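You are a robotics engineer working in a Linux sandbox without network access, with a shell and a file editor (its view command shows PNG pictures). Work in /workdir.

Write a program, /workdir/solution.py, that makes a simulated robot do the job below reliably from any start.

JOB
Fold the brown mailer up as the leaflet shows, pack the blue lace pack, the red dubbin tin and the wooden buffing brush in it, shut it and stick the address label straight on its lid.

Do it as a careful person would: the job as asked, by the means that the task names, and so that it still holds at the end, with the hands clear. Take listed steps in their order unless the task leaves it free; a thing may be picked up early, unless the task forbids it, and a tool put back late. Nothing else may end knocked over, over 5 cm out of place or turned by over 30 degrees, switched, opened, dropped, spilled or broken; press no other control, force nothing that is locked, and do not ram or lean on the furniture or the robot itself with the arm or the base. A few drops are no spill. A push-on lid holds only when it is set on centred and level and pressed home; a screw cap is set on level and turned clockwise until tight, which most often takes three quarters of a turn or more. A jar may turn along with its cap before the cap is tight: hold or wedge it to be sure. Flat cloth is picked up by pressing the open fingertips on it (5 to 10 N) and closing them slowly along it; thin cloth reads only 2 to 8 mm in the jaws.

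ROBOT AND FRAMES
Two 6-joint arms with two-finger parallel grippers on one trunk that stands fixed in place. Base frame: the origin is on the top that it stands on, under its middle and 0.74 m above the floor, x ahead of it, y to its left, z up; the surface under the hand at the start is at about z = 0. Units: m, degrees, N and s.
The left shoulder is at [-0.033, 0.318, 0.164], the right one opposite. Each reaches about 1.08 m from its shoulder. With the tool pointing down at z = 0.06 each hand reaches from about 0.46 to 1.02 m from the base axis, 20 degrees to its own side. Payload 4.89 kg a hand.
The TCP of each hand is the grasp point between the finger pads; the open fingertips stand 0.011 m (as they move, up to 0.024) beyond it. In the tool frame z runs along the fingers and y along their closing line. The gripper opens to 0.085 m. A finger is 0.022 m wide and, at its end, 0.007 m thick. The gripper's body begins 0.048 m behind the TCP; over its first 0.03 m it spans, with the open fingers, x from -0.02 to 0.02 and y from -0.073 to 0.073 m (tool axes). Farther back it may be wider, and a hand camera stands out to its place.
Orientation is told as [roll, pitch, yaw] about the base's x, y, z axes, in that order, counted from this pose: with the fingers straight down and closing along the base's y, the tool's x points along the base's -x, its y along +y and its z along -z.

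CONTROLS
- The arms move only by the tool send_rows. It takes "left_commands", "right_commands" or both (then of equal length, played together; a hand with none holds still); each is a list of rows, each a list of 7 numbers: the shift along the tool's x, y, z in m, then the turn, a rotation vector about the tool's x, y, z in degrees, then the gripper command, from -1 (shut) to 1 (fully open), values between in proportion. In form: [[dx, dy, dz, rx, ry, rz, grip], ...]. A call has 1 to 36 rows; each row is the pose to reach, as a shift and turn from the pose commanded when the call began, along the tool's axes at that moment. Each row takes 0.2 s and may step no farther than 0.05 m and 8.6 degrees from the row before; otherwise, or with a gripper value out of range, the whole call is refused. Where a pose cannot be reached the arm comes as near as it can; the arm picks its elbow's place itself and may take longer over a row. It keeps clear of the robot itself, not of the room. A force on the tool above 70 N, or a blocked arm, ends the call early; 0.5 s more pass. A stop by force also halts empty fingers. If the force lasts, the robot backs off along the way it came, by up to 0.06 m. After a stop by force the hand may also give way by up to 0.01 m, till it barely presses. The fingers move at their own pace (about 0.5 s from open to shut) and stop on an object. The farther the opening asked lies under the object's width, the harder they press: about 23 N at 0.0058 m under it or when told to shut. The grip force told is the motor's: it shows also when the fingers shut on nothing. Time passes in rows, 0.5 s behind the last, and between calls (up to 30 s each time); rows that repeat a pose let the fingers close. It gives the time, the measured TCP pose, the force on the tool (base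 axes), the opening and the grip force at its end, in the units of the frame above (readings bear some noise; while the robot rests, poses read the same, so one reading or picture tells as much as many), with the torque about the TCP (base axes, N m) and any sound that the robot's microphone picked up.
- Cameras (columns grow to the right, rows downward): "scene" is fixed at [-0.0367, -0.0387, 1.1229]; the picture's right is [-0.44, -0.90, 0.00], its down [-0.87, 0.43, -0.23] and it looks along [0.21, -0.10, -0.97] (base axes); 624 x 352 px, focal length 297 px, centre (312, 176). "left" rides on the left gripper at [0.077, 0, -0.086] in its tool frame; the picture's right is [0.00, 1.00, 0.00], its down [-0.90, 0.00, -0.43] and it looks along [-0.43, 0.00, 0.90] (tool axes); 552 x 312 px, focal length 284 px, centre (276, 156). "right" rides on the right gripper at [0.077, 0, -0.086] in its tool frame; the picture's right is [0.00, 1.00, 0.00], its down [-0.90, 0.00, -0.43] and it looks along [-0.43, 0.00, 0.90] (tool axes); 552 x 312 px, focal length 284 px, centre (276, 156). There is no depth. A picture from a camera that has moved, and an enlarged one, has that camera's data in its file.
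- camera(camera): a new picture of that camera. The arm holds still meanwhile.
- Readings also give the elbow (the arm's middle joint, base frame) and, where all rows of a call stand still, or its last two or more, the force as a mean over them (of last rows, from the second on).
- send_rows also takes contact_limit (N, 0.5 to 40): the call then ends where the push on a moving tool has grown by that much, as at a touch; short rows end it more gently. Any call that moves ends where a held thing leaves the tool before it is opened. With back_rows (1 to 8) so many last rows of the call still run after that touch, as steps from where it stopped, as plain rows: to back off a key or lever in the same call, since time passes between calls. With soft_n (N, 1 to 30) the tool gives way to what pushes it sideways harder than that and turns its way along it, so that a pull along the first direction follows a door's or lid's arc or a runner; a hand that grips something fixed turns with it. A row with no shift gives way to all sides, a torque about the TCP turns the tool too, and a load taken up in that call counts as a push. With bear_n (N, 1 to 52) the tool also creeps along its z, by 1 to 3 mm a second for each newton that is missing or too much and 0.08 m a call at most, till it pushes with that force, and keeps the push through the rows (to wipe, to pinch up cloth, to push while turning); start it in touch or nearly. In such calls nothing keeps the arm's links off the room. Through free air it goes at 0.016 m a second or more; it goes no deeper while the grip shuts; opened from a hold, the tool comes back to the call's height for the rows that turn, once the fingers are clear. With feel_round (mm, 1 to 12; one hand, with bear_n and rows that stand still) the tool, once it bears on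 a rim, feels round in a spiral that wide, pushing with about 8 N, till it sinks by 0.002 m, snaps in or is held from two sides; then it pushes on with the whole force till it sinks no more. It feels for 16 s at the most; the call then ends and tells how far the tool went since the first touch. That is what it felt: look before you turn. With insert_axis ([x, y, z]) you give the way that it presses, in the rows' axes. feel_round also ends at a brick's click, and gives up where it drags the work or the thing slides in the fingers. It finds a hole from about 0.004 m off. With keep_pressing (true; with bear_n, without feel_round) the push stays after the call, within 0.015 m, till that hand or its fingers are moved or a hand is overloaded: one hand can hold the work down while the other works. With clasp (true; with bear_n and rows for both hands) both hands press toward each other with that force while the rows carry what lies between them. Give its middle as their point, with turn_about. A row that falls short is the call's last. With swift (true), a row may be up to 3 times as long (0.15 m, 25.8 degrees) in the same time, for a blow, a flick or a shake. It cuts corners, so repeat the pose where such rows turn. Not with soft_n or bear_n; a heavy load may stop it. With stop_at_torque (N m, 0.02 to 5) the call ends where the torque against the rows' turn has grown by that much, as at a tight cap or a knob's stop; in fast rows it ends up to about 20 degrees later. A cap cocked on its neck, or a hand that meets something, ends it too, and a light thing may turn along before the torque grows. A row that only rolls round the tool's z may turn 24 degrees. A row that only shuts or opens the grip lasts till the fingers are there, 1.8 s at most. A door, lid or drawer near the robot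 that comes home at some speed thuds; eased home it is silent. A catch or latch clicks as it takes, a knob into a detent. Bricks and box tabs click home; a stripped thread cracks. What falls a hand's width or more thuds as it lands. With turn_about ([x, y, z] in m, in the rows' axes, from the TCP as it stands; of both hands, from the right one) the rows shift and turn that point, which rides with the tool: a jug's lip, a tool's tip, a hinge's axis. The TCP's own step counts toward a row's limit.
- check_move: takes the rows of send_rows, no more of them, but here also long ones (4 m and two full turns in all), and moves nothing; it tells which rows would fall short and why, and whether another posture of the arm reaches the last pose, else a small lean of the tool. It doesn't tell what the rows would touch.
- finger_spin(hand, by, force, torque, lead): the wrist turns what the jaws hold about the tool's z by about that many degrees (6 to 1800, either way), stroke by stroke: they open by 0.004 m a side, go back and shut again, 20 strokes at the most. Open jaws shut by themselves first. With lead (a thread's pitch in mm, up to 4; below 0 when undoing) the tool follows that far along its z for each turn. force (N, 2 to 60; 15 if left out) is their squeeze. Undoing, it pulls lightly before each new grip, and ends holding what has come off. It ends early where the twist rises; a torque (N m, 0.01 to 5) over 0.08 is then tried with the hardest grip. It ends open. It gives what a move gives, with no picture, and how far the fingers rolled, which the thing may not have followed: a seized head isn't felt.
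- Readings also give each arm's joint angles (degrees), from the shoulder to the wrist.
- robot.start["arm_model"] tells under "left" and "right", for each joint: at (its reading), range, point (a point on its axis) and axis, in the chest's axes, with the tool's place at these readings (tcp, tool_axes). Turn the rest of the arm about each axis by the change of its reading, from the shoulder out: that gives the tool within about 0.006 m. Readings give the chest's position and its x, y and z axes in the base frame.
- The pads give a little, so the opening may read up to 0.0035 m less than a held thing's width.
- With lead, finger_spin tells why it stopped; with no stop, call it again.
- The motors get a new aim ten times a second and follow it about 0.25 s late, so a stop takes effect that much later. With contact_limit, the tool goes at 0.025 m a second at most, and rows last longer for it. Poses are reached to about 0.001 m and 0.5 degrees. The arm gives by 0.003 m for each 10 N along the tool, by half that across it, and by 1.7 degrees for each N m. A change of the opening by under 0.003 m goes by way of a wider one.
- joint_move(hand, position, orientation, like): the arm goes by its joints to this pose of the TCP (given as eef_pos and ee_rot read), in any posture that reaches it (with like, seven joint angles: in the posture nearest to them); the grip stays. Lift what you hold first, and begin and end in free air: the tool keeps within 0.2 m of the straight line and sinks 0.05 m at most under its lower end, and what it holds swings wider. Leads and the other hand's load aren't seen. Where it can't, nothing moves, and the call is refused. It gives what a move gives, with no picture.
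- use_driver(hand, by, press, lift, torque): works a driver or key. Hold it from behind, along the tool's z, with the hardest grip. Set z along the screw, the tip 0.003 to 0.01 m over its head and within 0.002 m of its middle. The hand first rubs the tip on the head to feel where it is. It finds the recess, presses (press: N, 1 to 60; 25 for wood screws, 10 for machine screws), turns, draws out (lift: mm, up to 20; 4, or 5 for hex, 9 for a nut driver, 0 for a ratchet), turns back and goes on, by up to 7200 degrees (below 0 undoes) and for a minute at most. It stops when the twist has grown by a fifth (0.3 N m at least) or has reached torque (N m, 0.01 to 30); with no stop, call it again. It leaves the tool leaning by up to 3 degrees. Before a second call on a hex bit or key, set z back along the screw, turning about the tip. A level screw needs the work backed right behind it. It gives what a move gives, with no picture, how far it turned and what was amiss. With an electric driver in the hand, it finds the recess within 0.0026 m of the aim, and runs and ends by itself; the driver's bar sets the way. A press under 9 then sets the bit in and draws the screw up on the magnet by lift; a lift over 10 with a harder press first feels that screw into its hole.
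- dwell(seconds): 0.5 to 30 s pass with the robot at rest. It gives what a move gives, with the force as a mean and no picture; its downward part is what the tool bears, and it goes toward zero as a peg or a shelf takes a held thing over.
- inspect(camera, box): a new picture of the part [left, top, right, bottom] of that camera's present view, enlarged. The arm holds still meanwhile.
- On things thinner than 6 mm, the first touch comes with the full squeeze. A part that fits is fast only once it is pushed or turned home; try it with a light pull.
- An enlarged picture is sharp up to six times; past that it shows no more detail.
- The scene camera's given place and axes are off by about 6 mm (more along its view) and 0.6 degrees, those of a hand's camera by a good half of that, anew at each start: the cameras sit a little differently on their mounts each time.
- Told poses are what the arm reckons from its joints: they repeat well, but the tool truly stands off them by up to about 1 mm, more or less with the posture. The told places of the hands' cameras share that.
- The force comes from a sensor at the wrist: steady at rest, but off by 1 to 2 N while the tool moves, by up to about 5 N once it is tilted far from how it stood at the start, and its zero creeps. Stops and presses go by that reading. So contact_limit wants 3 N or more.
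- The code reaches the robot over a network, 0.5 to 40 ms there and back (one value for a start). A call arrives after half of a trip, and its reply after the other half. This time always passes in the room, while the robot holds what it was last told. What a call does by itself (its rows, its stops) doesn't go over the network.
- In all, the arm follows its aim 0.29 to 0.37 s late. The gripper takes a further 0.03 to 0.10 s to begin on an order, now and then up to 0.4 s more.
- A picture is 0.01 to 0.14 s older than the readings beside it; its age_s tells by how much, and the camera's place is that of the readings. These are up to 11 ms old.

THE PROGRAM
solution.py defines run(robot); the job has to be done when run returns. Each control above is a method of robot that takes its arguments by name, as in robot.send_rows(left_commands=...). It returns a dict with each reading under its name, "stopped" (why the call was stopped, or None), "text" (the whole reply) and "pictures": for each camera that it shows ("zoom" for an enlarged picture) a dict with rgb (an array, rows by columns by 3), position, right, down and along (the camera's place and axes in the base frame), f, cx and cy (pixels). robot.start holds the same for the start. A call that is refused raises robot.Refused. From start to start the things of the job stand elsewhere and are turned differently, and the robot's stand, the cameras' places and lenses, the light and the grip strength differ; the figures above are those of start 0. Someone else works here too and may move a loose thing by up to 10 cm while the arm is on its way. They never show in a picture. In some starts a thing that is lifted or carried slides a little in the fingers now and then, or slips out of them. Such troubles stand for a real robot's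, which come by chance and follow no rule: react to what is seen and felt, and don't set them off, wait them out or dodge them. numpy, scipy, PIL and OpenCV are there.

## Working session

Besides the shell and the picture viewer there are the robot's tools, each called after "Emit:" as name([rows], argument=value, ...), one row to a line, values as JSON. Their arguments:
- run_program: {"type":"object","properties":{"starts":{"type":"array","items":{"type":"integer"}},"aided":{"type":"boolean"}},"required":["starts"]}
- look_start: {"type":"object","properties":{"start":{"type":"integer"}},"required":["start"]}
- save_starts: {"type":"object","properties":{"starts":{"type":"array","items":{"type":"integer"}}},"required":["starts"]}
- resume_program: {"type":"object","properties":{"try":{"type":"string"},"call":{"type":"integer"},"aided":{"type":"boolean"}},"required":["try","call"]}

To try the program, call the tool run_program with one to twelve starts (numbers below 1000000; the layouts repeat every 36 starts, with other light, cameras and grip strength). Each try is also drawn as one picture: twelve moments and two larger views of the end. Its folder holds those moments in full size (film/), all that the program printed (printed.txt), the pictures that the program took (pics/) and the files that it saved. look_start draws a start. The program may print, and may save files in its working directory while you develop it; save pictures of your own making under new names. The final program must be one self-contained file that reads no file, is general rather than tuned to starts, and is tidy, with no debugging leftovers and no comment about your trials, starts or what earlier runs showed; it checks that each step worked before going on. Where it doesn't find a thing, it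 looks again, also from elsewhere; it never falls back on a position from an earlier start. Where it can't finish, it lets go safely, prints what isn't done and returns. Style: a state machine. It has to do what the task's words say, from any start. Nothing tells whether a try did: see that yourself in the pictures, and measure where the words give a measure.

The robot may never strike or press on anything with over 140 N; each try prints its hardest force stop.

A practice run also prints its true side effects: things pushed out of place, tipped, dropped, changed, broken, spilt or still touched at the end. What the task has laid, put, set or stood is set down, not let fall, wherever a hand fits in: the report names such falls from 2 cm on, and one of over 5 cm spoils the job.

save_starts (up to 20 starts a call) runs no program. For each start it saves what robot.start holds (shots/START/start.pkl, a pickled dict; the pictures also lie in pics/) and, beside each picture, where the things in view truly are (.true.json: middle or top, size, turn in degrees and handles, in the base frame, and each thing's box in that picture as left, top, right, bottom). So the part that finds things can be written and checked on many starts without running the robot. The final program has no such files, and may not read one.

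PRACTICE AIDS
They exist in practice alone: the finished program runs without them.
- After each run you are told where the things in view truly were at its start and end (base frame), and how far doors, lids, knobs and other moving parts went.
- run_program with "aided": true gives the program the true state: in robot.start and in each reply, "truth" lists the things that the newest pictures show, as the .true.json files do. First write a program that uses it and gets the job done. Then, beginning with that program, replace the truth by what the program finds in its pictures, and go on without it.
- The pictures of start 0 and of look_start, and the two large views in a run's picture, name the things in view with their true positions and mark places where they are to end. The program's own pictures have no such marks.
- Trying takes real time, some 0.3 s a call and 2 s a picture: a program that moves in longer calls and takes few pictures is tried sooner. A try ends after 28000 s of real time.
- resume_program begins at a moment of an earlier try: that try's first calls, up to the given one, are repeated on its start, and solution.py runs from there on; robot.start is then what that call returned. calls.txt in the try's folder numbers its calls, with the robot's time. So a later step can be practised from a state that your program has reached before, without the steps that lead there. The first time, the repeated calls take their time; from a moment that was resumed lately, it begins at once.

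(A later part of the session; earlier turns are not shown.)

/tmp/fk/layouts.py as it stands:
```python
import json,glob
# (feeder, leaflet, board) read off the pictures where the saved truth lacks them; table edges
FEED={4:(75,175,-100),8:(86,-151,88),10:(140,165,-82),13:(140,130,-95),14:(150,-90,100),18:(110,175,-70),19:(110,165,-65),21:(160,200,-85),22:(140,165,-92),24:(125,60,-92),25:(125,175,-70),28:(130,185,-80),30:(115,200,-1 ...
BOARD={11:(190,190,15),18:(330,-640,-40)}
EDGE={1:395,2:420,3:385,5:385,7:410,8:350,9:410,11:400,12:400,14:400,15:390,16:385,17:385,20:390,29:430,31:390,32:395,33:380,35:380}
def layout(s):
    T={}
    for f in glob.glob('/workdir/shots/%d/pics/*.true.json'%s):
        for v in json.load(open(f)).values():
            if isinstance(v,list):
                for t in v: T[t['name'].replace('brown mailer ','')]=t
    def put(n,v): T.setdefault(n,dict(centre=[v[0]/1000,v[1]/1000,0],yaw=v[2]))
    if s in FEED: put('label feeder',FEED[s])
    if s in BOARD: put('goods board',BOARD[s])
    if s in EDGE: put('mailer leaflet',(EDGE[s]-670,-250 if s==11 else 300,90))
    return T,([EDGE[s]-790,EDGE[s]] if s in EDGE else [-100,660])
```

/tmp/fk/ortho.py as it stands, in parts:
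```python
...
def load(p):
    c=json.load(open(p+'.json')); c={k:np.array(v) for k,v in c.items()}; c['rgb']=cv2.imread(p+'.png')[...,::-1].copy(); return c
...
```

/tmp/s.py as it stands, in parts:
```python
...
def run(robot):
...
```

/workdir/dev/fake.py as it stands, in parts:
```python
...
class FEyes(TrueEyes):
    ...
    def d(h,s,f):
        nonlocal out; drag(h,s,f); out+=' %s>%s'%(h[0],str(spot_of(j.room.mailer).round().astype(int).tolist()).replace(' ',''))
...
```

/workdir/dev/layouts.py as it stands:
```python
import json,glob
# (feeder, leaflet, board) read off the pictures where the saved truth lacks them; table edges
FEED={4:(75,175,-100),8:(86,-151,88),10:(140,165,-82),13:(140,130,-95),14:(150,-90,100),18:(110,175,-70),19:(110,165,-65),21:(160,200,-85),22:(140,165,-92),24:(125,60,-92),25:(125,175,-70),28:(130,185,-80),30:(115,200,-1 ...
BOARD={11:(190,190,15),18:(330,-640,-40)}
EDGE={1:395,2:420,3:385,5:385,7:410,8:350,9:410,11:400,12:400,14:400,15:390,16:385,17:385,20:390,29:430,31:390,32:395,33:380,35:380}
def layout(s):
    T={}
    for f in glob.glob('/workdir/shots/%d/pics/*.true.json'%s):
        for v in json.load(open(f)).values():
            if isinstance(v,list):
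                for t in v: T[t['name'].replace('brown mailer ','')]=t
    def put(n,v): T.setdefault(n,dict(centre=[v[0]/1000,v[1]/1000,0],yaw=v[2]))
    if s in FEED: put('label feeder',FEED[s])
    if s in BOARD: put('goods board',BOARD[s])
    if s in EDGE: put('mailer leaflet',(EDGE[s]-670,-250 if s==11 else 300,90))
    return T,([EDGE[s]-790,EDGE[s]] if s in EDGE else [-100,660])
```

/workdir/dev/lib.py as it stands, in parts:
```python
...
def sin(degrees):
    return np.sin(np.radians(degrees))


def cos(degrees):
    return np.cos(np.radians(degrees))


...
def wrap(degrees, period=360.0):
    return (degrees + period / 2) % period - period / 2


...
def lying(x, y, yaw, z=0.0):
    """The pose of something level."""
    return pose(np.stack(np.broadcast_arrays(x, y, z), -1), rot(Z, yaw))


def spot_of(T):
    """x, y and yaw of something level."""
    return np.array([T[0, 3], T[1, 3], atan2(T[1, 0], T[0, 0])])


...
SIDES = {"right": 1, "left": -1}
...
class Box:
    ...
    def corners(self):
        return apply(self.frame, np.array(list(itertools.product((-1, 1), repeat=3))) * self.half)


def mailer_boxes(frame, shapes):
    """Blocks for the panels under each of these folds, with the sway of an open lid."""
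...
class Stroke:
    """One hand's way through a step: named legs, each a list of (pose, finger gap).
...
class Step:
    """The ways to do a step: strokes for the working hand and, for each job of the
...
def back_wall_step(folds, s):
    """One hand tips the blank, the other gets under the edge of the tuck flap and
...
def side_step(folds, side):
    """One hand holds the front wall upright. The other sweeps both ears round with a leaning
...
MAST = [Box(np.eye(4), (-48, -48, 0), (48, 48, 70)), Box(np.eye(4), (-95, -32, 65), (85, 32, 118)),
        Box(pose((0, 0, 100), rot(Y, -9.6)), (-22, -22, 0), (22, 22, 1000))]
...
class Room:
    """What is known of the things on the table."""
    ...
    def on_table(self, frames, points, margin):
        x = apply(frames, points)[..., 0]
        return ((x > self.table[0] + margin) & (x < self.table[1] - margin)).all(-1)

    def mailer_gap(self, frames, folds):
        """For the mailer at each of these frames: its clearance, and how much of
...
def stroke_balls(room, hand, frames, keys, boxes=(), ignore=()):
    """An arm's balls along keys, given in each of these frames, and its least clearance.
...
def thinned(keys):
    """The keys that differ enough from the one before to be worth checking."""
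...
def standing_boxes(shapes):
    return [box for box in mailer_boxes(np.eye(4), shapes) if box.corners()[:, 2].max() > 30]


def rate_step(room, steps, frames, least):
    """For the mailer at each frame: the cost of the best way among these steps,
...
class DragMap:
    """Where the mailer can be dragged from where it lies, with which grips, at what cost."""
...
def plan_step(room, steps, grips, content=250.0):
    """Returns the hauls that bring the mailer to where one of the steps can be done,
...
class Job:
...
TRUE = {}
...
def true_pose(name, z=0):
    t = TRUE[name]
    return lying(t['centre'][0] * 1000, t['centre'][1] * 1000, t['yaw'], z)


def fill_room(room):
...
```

```bash
cat /tmp/fake.log | tail -n +9; cd /workdir/dev; python - <<'EOF'
from lib import *
from layouts import layout
for n in range(36):
    T,e=layout(n); f=lambda k: (round(T[k]['centre'][0]*1000),round(T[k]['centre'][1]*1000),round(T[k]['yaw'])) if k in T else None
    print(n,e[1],'M',f('brown mailer'),'F',f('label feeder'),'L',f('mailer leaflet'),'B',f('goods board'))
EOF
```

```text
7: r>[290,241,101] F r>[350,101,-7] B r>[310,141,-31] S r>[330,141,-115] S P P P r>[330,141,-91] W W S L S sim 476 cpu 75
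8: l>[322,220,141] F r>[282,180,-171] B l>[262,140,-51] S r>[262,0,-135] S P P P r>[262,20,-87] W W S r>[242,100,-111] FAIL label [] the other arm is in the way sim 441 cpu 72
9: r>[278,229,-74] F r>[358,109,-2] B r>[318,109,-38] S r>[318,129,-122] S P P P r>[338,89,-98] W W S L S sim 478 cpu 74
11: l>[283,-223,78] F r>[343,-103,-174] B FAIL side ['right'] there is no room for the hands sim 115 cpu 29
12: r>[373,330,74] F FAIL back_wall [] there is no room for the hands sim 55 cpu 21
13: r>[279,-194,83] F r>[359,-194,83] B FAIL side ['right'] there is no room for the hands sim 125 cpu 45
14: r>[311,215,98] F l>[331,195,-166] B l>[311,175,-46] S r>[311,155,-118] S P P P r>[311,115,-94] W W S L S sim 476 cpu 79
15: r>[358,244,88] F FAIL back_wall [] there is no room for the hands sim 41 cpu 22
16: l>[324,284,119] F l>[304,244,-157] B l>[304,184,-37] S r>[304,144,-121] S P P P r>[304,144,-85] W r>[304,144,-97] W S FAIL label [] the other arm is in the way sim 440 cpu 71
17: l>[352,220,87] F l>[312,100,-9] FAIL back_wall [] the arm finds no clear way sim 122 cpu 39
18: r>[210,-163,109] F r>[310,-123,97] B FAIL side ['right'] there is no room for the hands sim 122 cpu 38
19: l>[38,-179,-132] l>[198,-179,108] FAIL front_wall [] the arm finds no clear way sim 36 cpu 20
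20: r>[279,215,101] F l>[319,215,-163] B l>[319,155,-55] S r>[299,115,-127] S P P P r>[299,115,-91] W W S L S sim 493 cpu 69
21: r>[36,-211,6] r>[116,-131,54] F FAIL back_wall [] there is no room for the hands sim 59 cpu 13
22: l>[222,-184,103] F r>[322,-164,91] B FAIL side ['right'] there is no room for the hands sim 117 cpu 29
23: r>[70,-260,-27] l>[90,-140,45] F FAIL back_wall [] there is no room for the hands sim 73 cpu 15
24: r>[283,-221,84] F r>[363,-201,84] B FAIL side ['right'] there is no room for the hands sim 117 cpu 44
25: l>[115,-134,55] F r>[295,-154,91] B FAIL side ['right'] there is no room for the hands sim 124 cpu 35
26: FAIL front_wall [] there is no room for the hands sim 0 cpu 15
0 660 M (133, -193, -74) F (158, 163, -111) L (588, -175, -88) B None
1 395 M (246, 246, 89) F (184, -106, 124) L (-275, 300, 90) B (188, 709, -106)
2 420 M (262, 283, 99) F (154, -109, 98) L (-250, 300, 90) B (102, 713, -74)
3 385 M (214, 370, 104) F (165, -5, 71) L (-285, 300, 90) B (80, 807, 134)
4 660 M (84, -196, -66) F (75, 175, -100) L (516, -223, -83) B (268, -676, -8)
5 385 M (215, 369, 71) F (166, 27, 97) L (-285, 300, 90) B (212, 818, -7)
6 660 M (169, -240, 131) F (152, 63, -78) L (580, -274, -94) B (105, -721, 153)
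7 410 M (210, 321, 77) F (162, -63, 78) L (-260, 300, 90) B (104, 739, 154)
8 350 M (122, 240, -171) F (86, -151, 88) L (-320, 300, 90) B (88, 718, -160)
9 410 M (118, 269, -2) F (130, -46, 96) L (-260, 300, 90) B (220, 736, -57)
10 660 M (130, -205, -122) F (140, 165, -82) L (549, -173, -96) B (327, -600, 106)
11 400 M (183, -243, 114) F (185, -576, 83) L (-270, -250, 90) B (190, 190, 15)
12 400 M (253, 410, 110) F (177, 29, 69) L (-270, 300, 90) B (118, 827, -120)
13 660 M (199, -214, -157) F (140, 130, -95) L (584, -293, -88) B (131, -743, 41)
14 400 M (251, 335, 74) F (150, -90, 100) L (-270, 300, 90) B (129, 742, 164)
15 390 M (238, 384, 88) F (178, -3, 109) L (-280, 300, 90) B (128, 845, 148)
16 385 M (224, 304, 119) F (175, -106, 101) L (-285, 300, 90) B (117, 725, 160)
17 385 M (232, 300, 63) F (168, -49, 68) L (-285, 300, 90) B (199, 732, -93)
18 660 M (110, -203, -119) F (110, 175, -70) L (532, -223, -91) B (330, -640, -40)
19 660 M (-2, -199, -108) F (110, 165, -65) L (505, -258, -86) B (251, -601, -91)
20 390 M (259, 375, 101) F (148, -87, 105) L (-280, 300, 90) B (117, 739, 84)
21 660 M (76, -171, -90) F (160, 200, -85) L (585, -158, -93) B (313, -525, 14)
22 660 M (102, -204, -113) F (140, 165, -92) L (545, -202, -92) B (165, -619, 95)
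23 660 M (70, -220, -87) F (164, 169, -122) L (549, -170, -83) B (359, -559, -23)
24 660 M (303, -341, 96) F (125, 60, -92) L (581, -268, -87) B None
25 660 M (75, -234, -29) F (125, 175, -70) L (507, -257, -90) B (252, -710, 50)
26 660 M (53, -673, -96) F (171, -191, -117) L (567, -580, -98) B (261, -954, 107)
27 660 M (266, -340, 131) F (111, 106, -86) L (593, -295, -95) B (246, -688, 94)
28 660 M (264, -175, 120) F (130, 185, -80) L (561, -169, -89) B (207, -651, -75)
29 430 M (268, 350, 112) F (172, 31, 82) L (-240, 300, 90) B (48, 791, 38)
30 660 M (14, -224, -70) F (115, 200, -118) L (509, -123, -105) B (346, -460, -100)
31 390 M (223, 353, 111) F (181, -8, 111) L (-280, 300, 90) B (105, 752, 19)
32 395 M (123, 218, 107) F (85, -150, 92) L (-275, 300, 90) B (157, 632, 83)
33 380 M (260, 248, 107) F (147, -75, 64) L (-290, 300, 90) B (123, 750, -90)
34 660 M (139, -235, -50) F (130, 215, -65) L (584, -169, -82) B (141, -682, 84)
35 380 M (122, 188, -144) F (110, -150, 85) L (-290, 300, 90) B (245, 676, 20)
```

```bash
cd /workdir
cat > dev/diag.py <<'EOF'
import sys,time
from lib import *
from layouts import layout
def make(n,spot=None,folds={}):
    T,edge=layout(n); TRUE.clear(); TRUE.update(T); room=Room(); fill_room(room); room.table=edge
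    room.mailer=true_pose('brown mailer') if spot is None else lying(*spot); room.folds=dict(folds); return room
def grips(room):
    j=Job.__new__(Job); j.room=room; return j.grips()
def draw(room,sets,name=None,S=0.42):
    im=np.full((int(1100*S),int(1500*S),3),255,np.uint8); P=lambda p:(np.stack([750-np.asarray(p)[...,1],700-np.asarray(p)[...,0]],-1)*S).astype(np.int32)
    for e in room.table: cv2.line(im,tuple(P((e,750)).tolist()),tuple(P((e,-750)).tolist()),(0,0,0))
    for b in list(room.blocks.values())+MAST[:2]: cv2.polylines(im,[cv2.convexHull(P(b.corners()))],True,(90,90,90))
    for s in (1,-1): cv2.circle(im,tuple(P((60,420*s)).tolist()),int(66*S),(90,90,90))
    for b in mailer_boxes(room.mailer,[room.folds]): cv2.polylines(im,[cv2.convexHull(P(b.corners()))],True,(60,130,200))
    for spots,col in sets:
        for x,y,a in spots: cv2.line(im,tuple(P((x,y)).tolist()),tuple(P((x+10*cos(a),y+10*sin(a))).tolist()),col)
    if name: cv2.putText(im,name,(5,20),0,0.6,(0,0,0))
    return im
def why(room,steps,spots):
    F=lying(*spots.T)
    for step in steps:
        before=standing_boxes([room.folds])
        ok=np.min([room.mailer_gap(F,f)[0] for f in step.shapes.values()],0)>10
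        print(' cells',len(F),'place',ok.sum())
        for work in step.work:
            for hand in work.hands:
                o=ok&room.on_table(F,work.bears,8); G=F[o]
                c={leg:stroke_balls(room,hand,G,thinned(k),before)[1]>10 for leg,k in work.legs.items() if k}
                print('  ',hand,o.sum(),{l:int(v.sum()) for l,v in c.items()},'all',np.all(list(c.values()),0).sum())
EOF
cd dev; python - <<'EOF'
from diag import *
ims=[]
for n,spot,folds,steps in ((10,(310,-145,94),{'front wall':81,'back wall':81},0),(6,(369,-200,83),{'front wall':81,'back wall':81},0),(3,(354,250,20),{'front wall':81},1),(21,(116,-131,54),{'front wall':81},1)):
    room=make(n,spot,folds); t=time.time(); d=DragMap(room,grips(room)); ok=np.isfinite(d.cost); print(n,len(ok),ok.sum(),time.time()-t)
    st=[side_step(folds,s) for s in SIDES] if steps==0 else [back_wall_step(folds,s) for s in (1,)]
    sp=d.spots[ok]; why(room,st,sp[::max(1,len(sp)//1500)])
    ims.append(draw(room,[(d.spots,(200,200,200)),(sp,(0,160,0))],str(n)))
cv2.imwrite('../pics/m.png',np.vstack([np.hstack(ims[:2]),np.hstack(ims[2:])]))
EOF
```

```text
10 6481 6184 17.36530590057373
 cells 1546 place 1467
   left 1467 {'come': 679, 'ears': 174, 'stand': 782, 'beside': 599, 'under': 682, 'lift': 776, 'roll': 603, 'sink': 549, 'leave': 544} all 1
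   right 1467 {'come': 257, 'ears': 10, 'stand': 404, 'beside': 156, 'under': 186, 'lift': 407, 'roll': 600, 'sink': 606, 'leave': 564} all 1
 cells 1546 place 1446
   left 1446 {'come': 680, 'ears': 306, 'stand': 848, 'beside': 663, 'under': 748, 'lift': 782, 'roll': 776, 'sink': 728, 'leave': 727} all 235
   right 1446 {'come': 202, 'ears': 0, 'stand': 355, 'beside': 139, 'under': 170, 'lift': 344, 'roll': 450, 'sink': 460, 'leave': 428} all 0
6 9496 9059 11.60545563697815
 cells 1510 place 1444
   left 1444 {'come': 704, 'ears': 167, 'stand': 774, 'beside': 591, 'under': 646, 'lift': 751, 'roll': 562, 'sink': 513, 'leave': 507} all 7
   right 1444 {'come': 362, 'ears': 31, 'stand': 458, 'beside': 285, 'under': 328, 'lift': 471, 'roll': 647, 'sink': 645, 'leave': 610} all 19
 cells 1510 place 1445
   left 1445 {'come': 712, 'ears': 313, 'stand': 881, 'beside': 687, 'under': 763, 'lift': 787, 'roll': 785, 'sink': 743, 'leave': 739} all 247
   right 1445 {'come': 314, 'ears': 0, 'stand': 427, 'beside': 233, 'under': 259, 'lift': 423, 'roll': 494, 'sink': 468, 'leave': 448} all 0
3 5700 2319 5.465191841125488
 cells 2319 place 293
   left 293 {'come': 266, 'rest': 272, 'lift': 289, 'ease': 293, 'fold': 262, 'leave': 277} all 255
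   right 293 {'come': 36, 'rest': 41, 'lift': 56, 'ease': 60, 'fold': 46, 'leave': 50} all 25
   left 293 {'come': 252, 'rest': 257, 'lift': 281, 'ease': 288, 'fold': 260, 'leave': 275} all 242
   right 293 {'come': 35, 'rest': 38, 'lift': 58, 'ease': 62, 'fold': 48, 'leave': 50} all 25
   left 293 {'come': 254, 'rest': 266, 'lift': 283, 'ease': 293, 'fold': 250, 'leave': 256} all 244
   right 293 {'come': 18, 'rest': 24, 'lift': 33, 'ease': 47, 'fold': 60, 'leave': 62} all 14
   left 293 {'come': 55, 'rest': 70, 'lift': 63, 'ease': 142, 'fold': 161, 'leave': 189} all 14
   right 293 {'come': 16, 'rest': 26, 'lift': 54, 'ease': 67, 'fold': 78, 'leave': 79} all 14
   left 293 {'come': 244, 'rest': 255, 'lift': 280, 'ease': 293, 'fold': 250, 'leave': 256} all 235
   right 293 {'come': 77, 'rest': 82, 'lift': 27, 'ease': 45, 'fold': 60, 'leave': 62} all 15
   left 293 {'come': 243, 'rest': 250, 'lift': 41, 'ease': 88, 'fold': 161, 'leave': 189} all 5
   right 293 {'come': 77, 'rest': 80, 'lift': 57, 'ease': 75, 'fold': 78, 'leave': 79} all 16
21 4052 800 4.897434949874878
 cells 800 place 8
   left 8 {'come': 7, 'rest': 7, 'lift': 7, 'ease': 7, 'fold': 8, 'leave': 8} all 7
   right 8 {'come': 7, 'rest': 8, 'lift': 8, 'ease': 8, 'fold': 8, 'leave': 8} all 7
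   left 8 {'come': 7, 'rest': 7, 'lift': 7, 'ease': 7, 'fold': 8, 'leave': 8} all 7
   right 8 {'come': 7, 'rest': 8, 'lift': 8, 'ease': 8, 'fold': 8, 'leave': 8} all 7
   left 8 {'come': 0, 'rest': 4, 'lift': 7, 'ease': 7, 'fold': 8, 'leave': 8} all 0
   right 8 {'come': 0, 'rest': 0, 'lift': 7, 'ease': 7, 'fold': 8, 'leave': 8} all 0
   left 8 {'come': 0, 'rest': 3, 'lift': 5, 'ease': 7, 'fold': 8, 'leave': 8} all 0
   right 8 {'come': 0, 'rest': 0, 'lift': 0, 'ease': 0, 'fold': 1, 'leave': 1} all 0
   left 8 {'come': 0, 'rest': 1, 'lift': 4, 'ease': 7, 'fold': 8, 'leave': 8} all 0
   right 8 {'come': 0, 'rest': 1, 'lift': 4, 'ease': 7, 'fold': 8, 'leave': 8} all 0
   left 8 {'come': 0, 'rest': 0, 'lift': 1, 'ease': 7, 'fold': 8, 'leave': 8} all 0
   right 8 {'come': 0, 'rest': 0, 'lift': 0, 'ease': 0, 'fold': 1, 'leave': 1} all 0
```

View /workdir/pics/m.png

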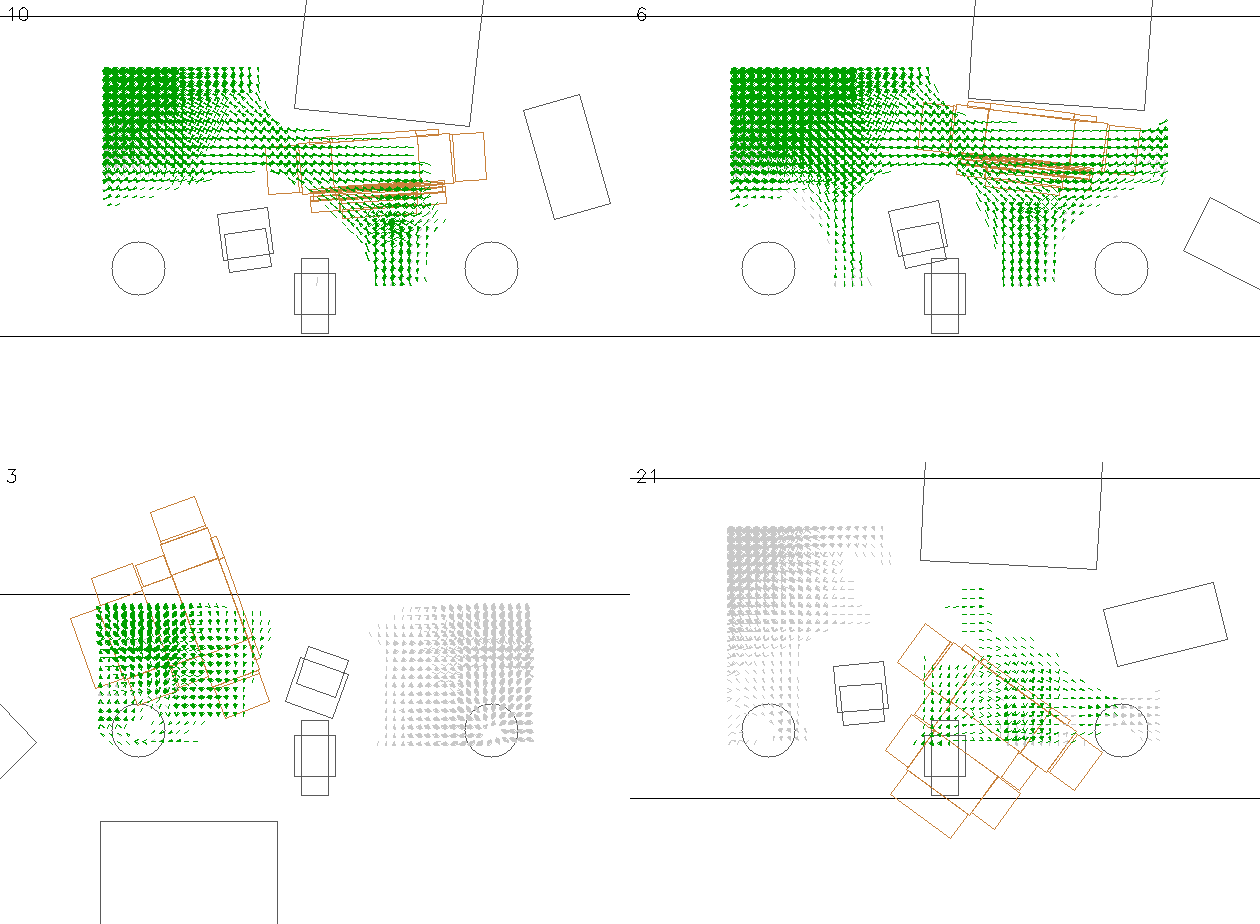

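```bash
cd /workdir/dev; cat >> diag.py <<'EOF'
def why2(room,steps,spots):
    F=lying(*spots.T)
    for step in steps:
        c,_=rate_step(room,[Step(step.work,step.shapes,x=([Stroke()],None))][:0] or [Step(step.work,step.shapes)],F,10); print(' alone',np.isfinite(c).sum(),end=' ')
        for job,h in step.helps.items():
            c,w=rate_step(room,[Step(step.work,step.shapes,**{job:h})],F,10); o=np.isfinite(c); print(job,o.sum(),sorted(set(wrap(spots[o,2]).round().astype(int).tolist())),end='; ')
        print()
EOF
python - <<'EOF'
from diag import *
import pickle,cProfile,pstats
s=pickle.load(open('../shots/1/start.pkl','rb')); m=s['arm_model']['right']
print([(j['range']) for j in m['joints']] if isinstance(m,dict) and 'joints' in m else m)
for n,spot in ((3,(354,250,20)),(12,(373,330,74)),(21,(116,-131,54))):
    folds={'front wall':81}
    room=make(n,spot,folds); d=DragMap(room,grips(room)); ok=np.isfinite(d.cost)|(n==21)
    why2(room,[back_wall_step(folds,s) for s in (1,-1)],d.spots[ok])
folds={'front wall':81,'back wall':81}; room=make(10,(310,-145,94),folds)
cProfile.run("r=plan_step(room,[side_step(folds,'left')],grips(room))",'/tmp/p'); print(spot_of(r[0][-1][2][-1]))
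pstats.Stats('/tmp/p').sort_stats('cumtime').print_stats(14)
EOF
```

```text
{'at': [34.26, 14.96, 0.0, 87.69, 102.64, 89.93, 34.22], 'range': [[-170.0, 170.0], [-95.0, 112.0], [0.0, 0.0], [2.0, 164.0], [-66.0, 273.0], [-170.0, 170.0], [-175.0, 175.0]], 'point': [[0.06, -0.42, 0.0], [-0.0177, -0.3059, 0.0], [-0.0177, -0.3059, 0.0], [0.1467, -0.3525, 0.4106], [0.4628, -0.1371, 0.3248], [0.3914, -0.0322, 0.3248], [0.4739, 0.0242, 0.2248]], 'axis': [[0.0, 0.0, 1.0], [-0.563, 0.8265, 0.0], [0.0, 0.0, 0.0], [-0.563, 0.8265, 0.0], [0.563, -0.8265, 0.0], [-0.8265, -0.563, 0.0], [-0.0007, 0.001, -1.0]], 'slides': [False, False, False, False, False, False, False], 'tcp': [0.4738, 0.0244, 0.0828], 'tool_axes': [[-1.0, -0.0006, 0.0007], [-0.0006, 1.0, 0.001], [-0.0007, 0.001, -1.0]]}
 alone 95 tip 42 [-64, -52, -40, -28, -16, -4]; floor 39 [-160, -148, -52, -40, -28, -16, -4]; flap 2 [-64]; 
 alone 72 tip 27 [-172, -160, -148, 164, 176]; floor 16 [-148, -52, -40, -28]; flap 0 []; 
 alone 104 tip 37 [-46, -34, -22, -10, 2]; floor 28 [-154, -142, -130, -46, -34, -22, -10, 2]; flap 3 [-70, -58]; 
 alone 72 tip 24 [-178, -166, -154, -142, 158, 170]; floor 10 [-58, -46, -34, -22]; flap 0 []; 
 alone 1982 tip 552 [-174, -162, -150, -138, -42, -30, -18, -6, 6, 18, 30, 42, 54, 66, 174]; floor 308 [-150, -138, -30, -18, -6, 6, 18, 30, 42, 54, 66]; flap 662 [-138, -102, -90, -78, -66, -54, -42, -30, -18, -6, 6, 18, 30, 42, 54, 66, 78]; 
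 alone 1917 tip 176 [-90, -78, -66, -54, -42, -30, -18, -6, 6, 18, 114, 126, 138, 150, 162, 174]; floor 457 [-102, -90, -78, -66, -54, -42, -30, -18, -6, 6, 18, 30, 126, 138, 150, 162, 174]; flap 645 [-126, -114, -102, -90, -78, -66, -54, -42, -30, -18, 6, 18, 30, 42, 54, 102, 114, 126, 138]; 
[ 290.   -5. -122.]
Wed Dec 23 20:08:15 2026    /tmp/p

         1835728 function calls in 13.795 seconds

   Ordered by: cumulative time
   List reduced from 310 to 14 due to restriction <14>

   ncalls  tottime  percall  cumtime  percall filename:lineno(function)
        1    0.000    0.000   13.795   13.795 {built-in method builtins.exec}
        1    0.000    0.000   13.795   13.795 <string>:1(<module>)
        1    0.007    0.007   13.783   13.783 /workdir/dev/lib.py:845(plan_step)
      380    0.105    0.000    8.542    0.022 /workdir/dev/lib.py:690(stroke_balls)
       29    0.040    0.001    7.201    0.248 /workdir/dev/lib.py:723(rate_step)
      619    0.245    0.000    7.138    0.012 /workdir/dev/lib.py:305(box_gap)
     9281    4.775    0.001    6.945    0.001 /workdir/dev/lib.py:286(distance)
        1    0.025    0.025    6.567    6.567 /workdir/dev/lib.py:789(__init__)
       17    0.001    0.000    6.508    0.383 /workdir/dev/lib.py:778(in_parts)
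       80    0.000    0.000    5.186    0.065 /workdir/dev/lib.py:805(<lambda>)
       80    0.010    0.000    5.185    0.065 /workdir/dev/lib.py:823(grip_fits)
      924    2.075    0.002    2.865    0.003 /workdir/dev/lib.py:189(ball_gap)
      252    0.033    0.000    2.743    0.011 /workdir/dev/lib.py:648(arm_gap)
      420    0.003    0.000    2.228    0.005 /workdir/dev/lib.py:195(arms_gap)
```

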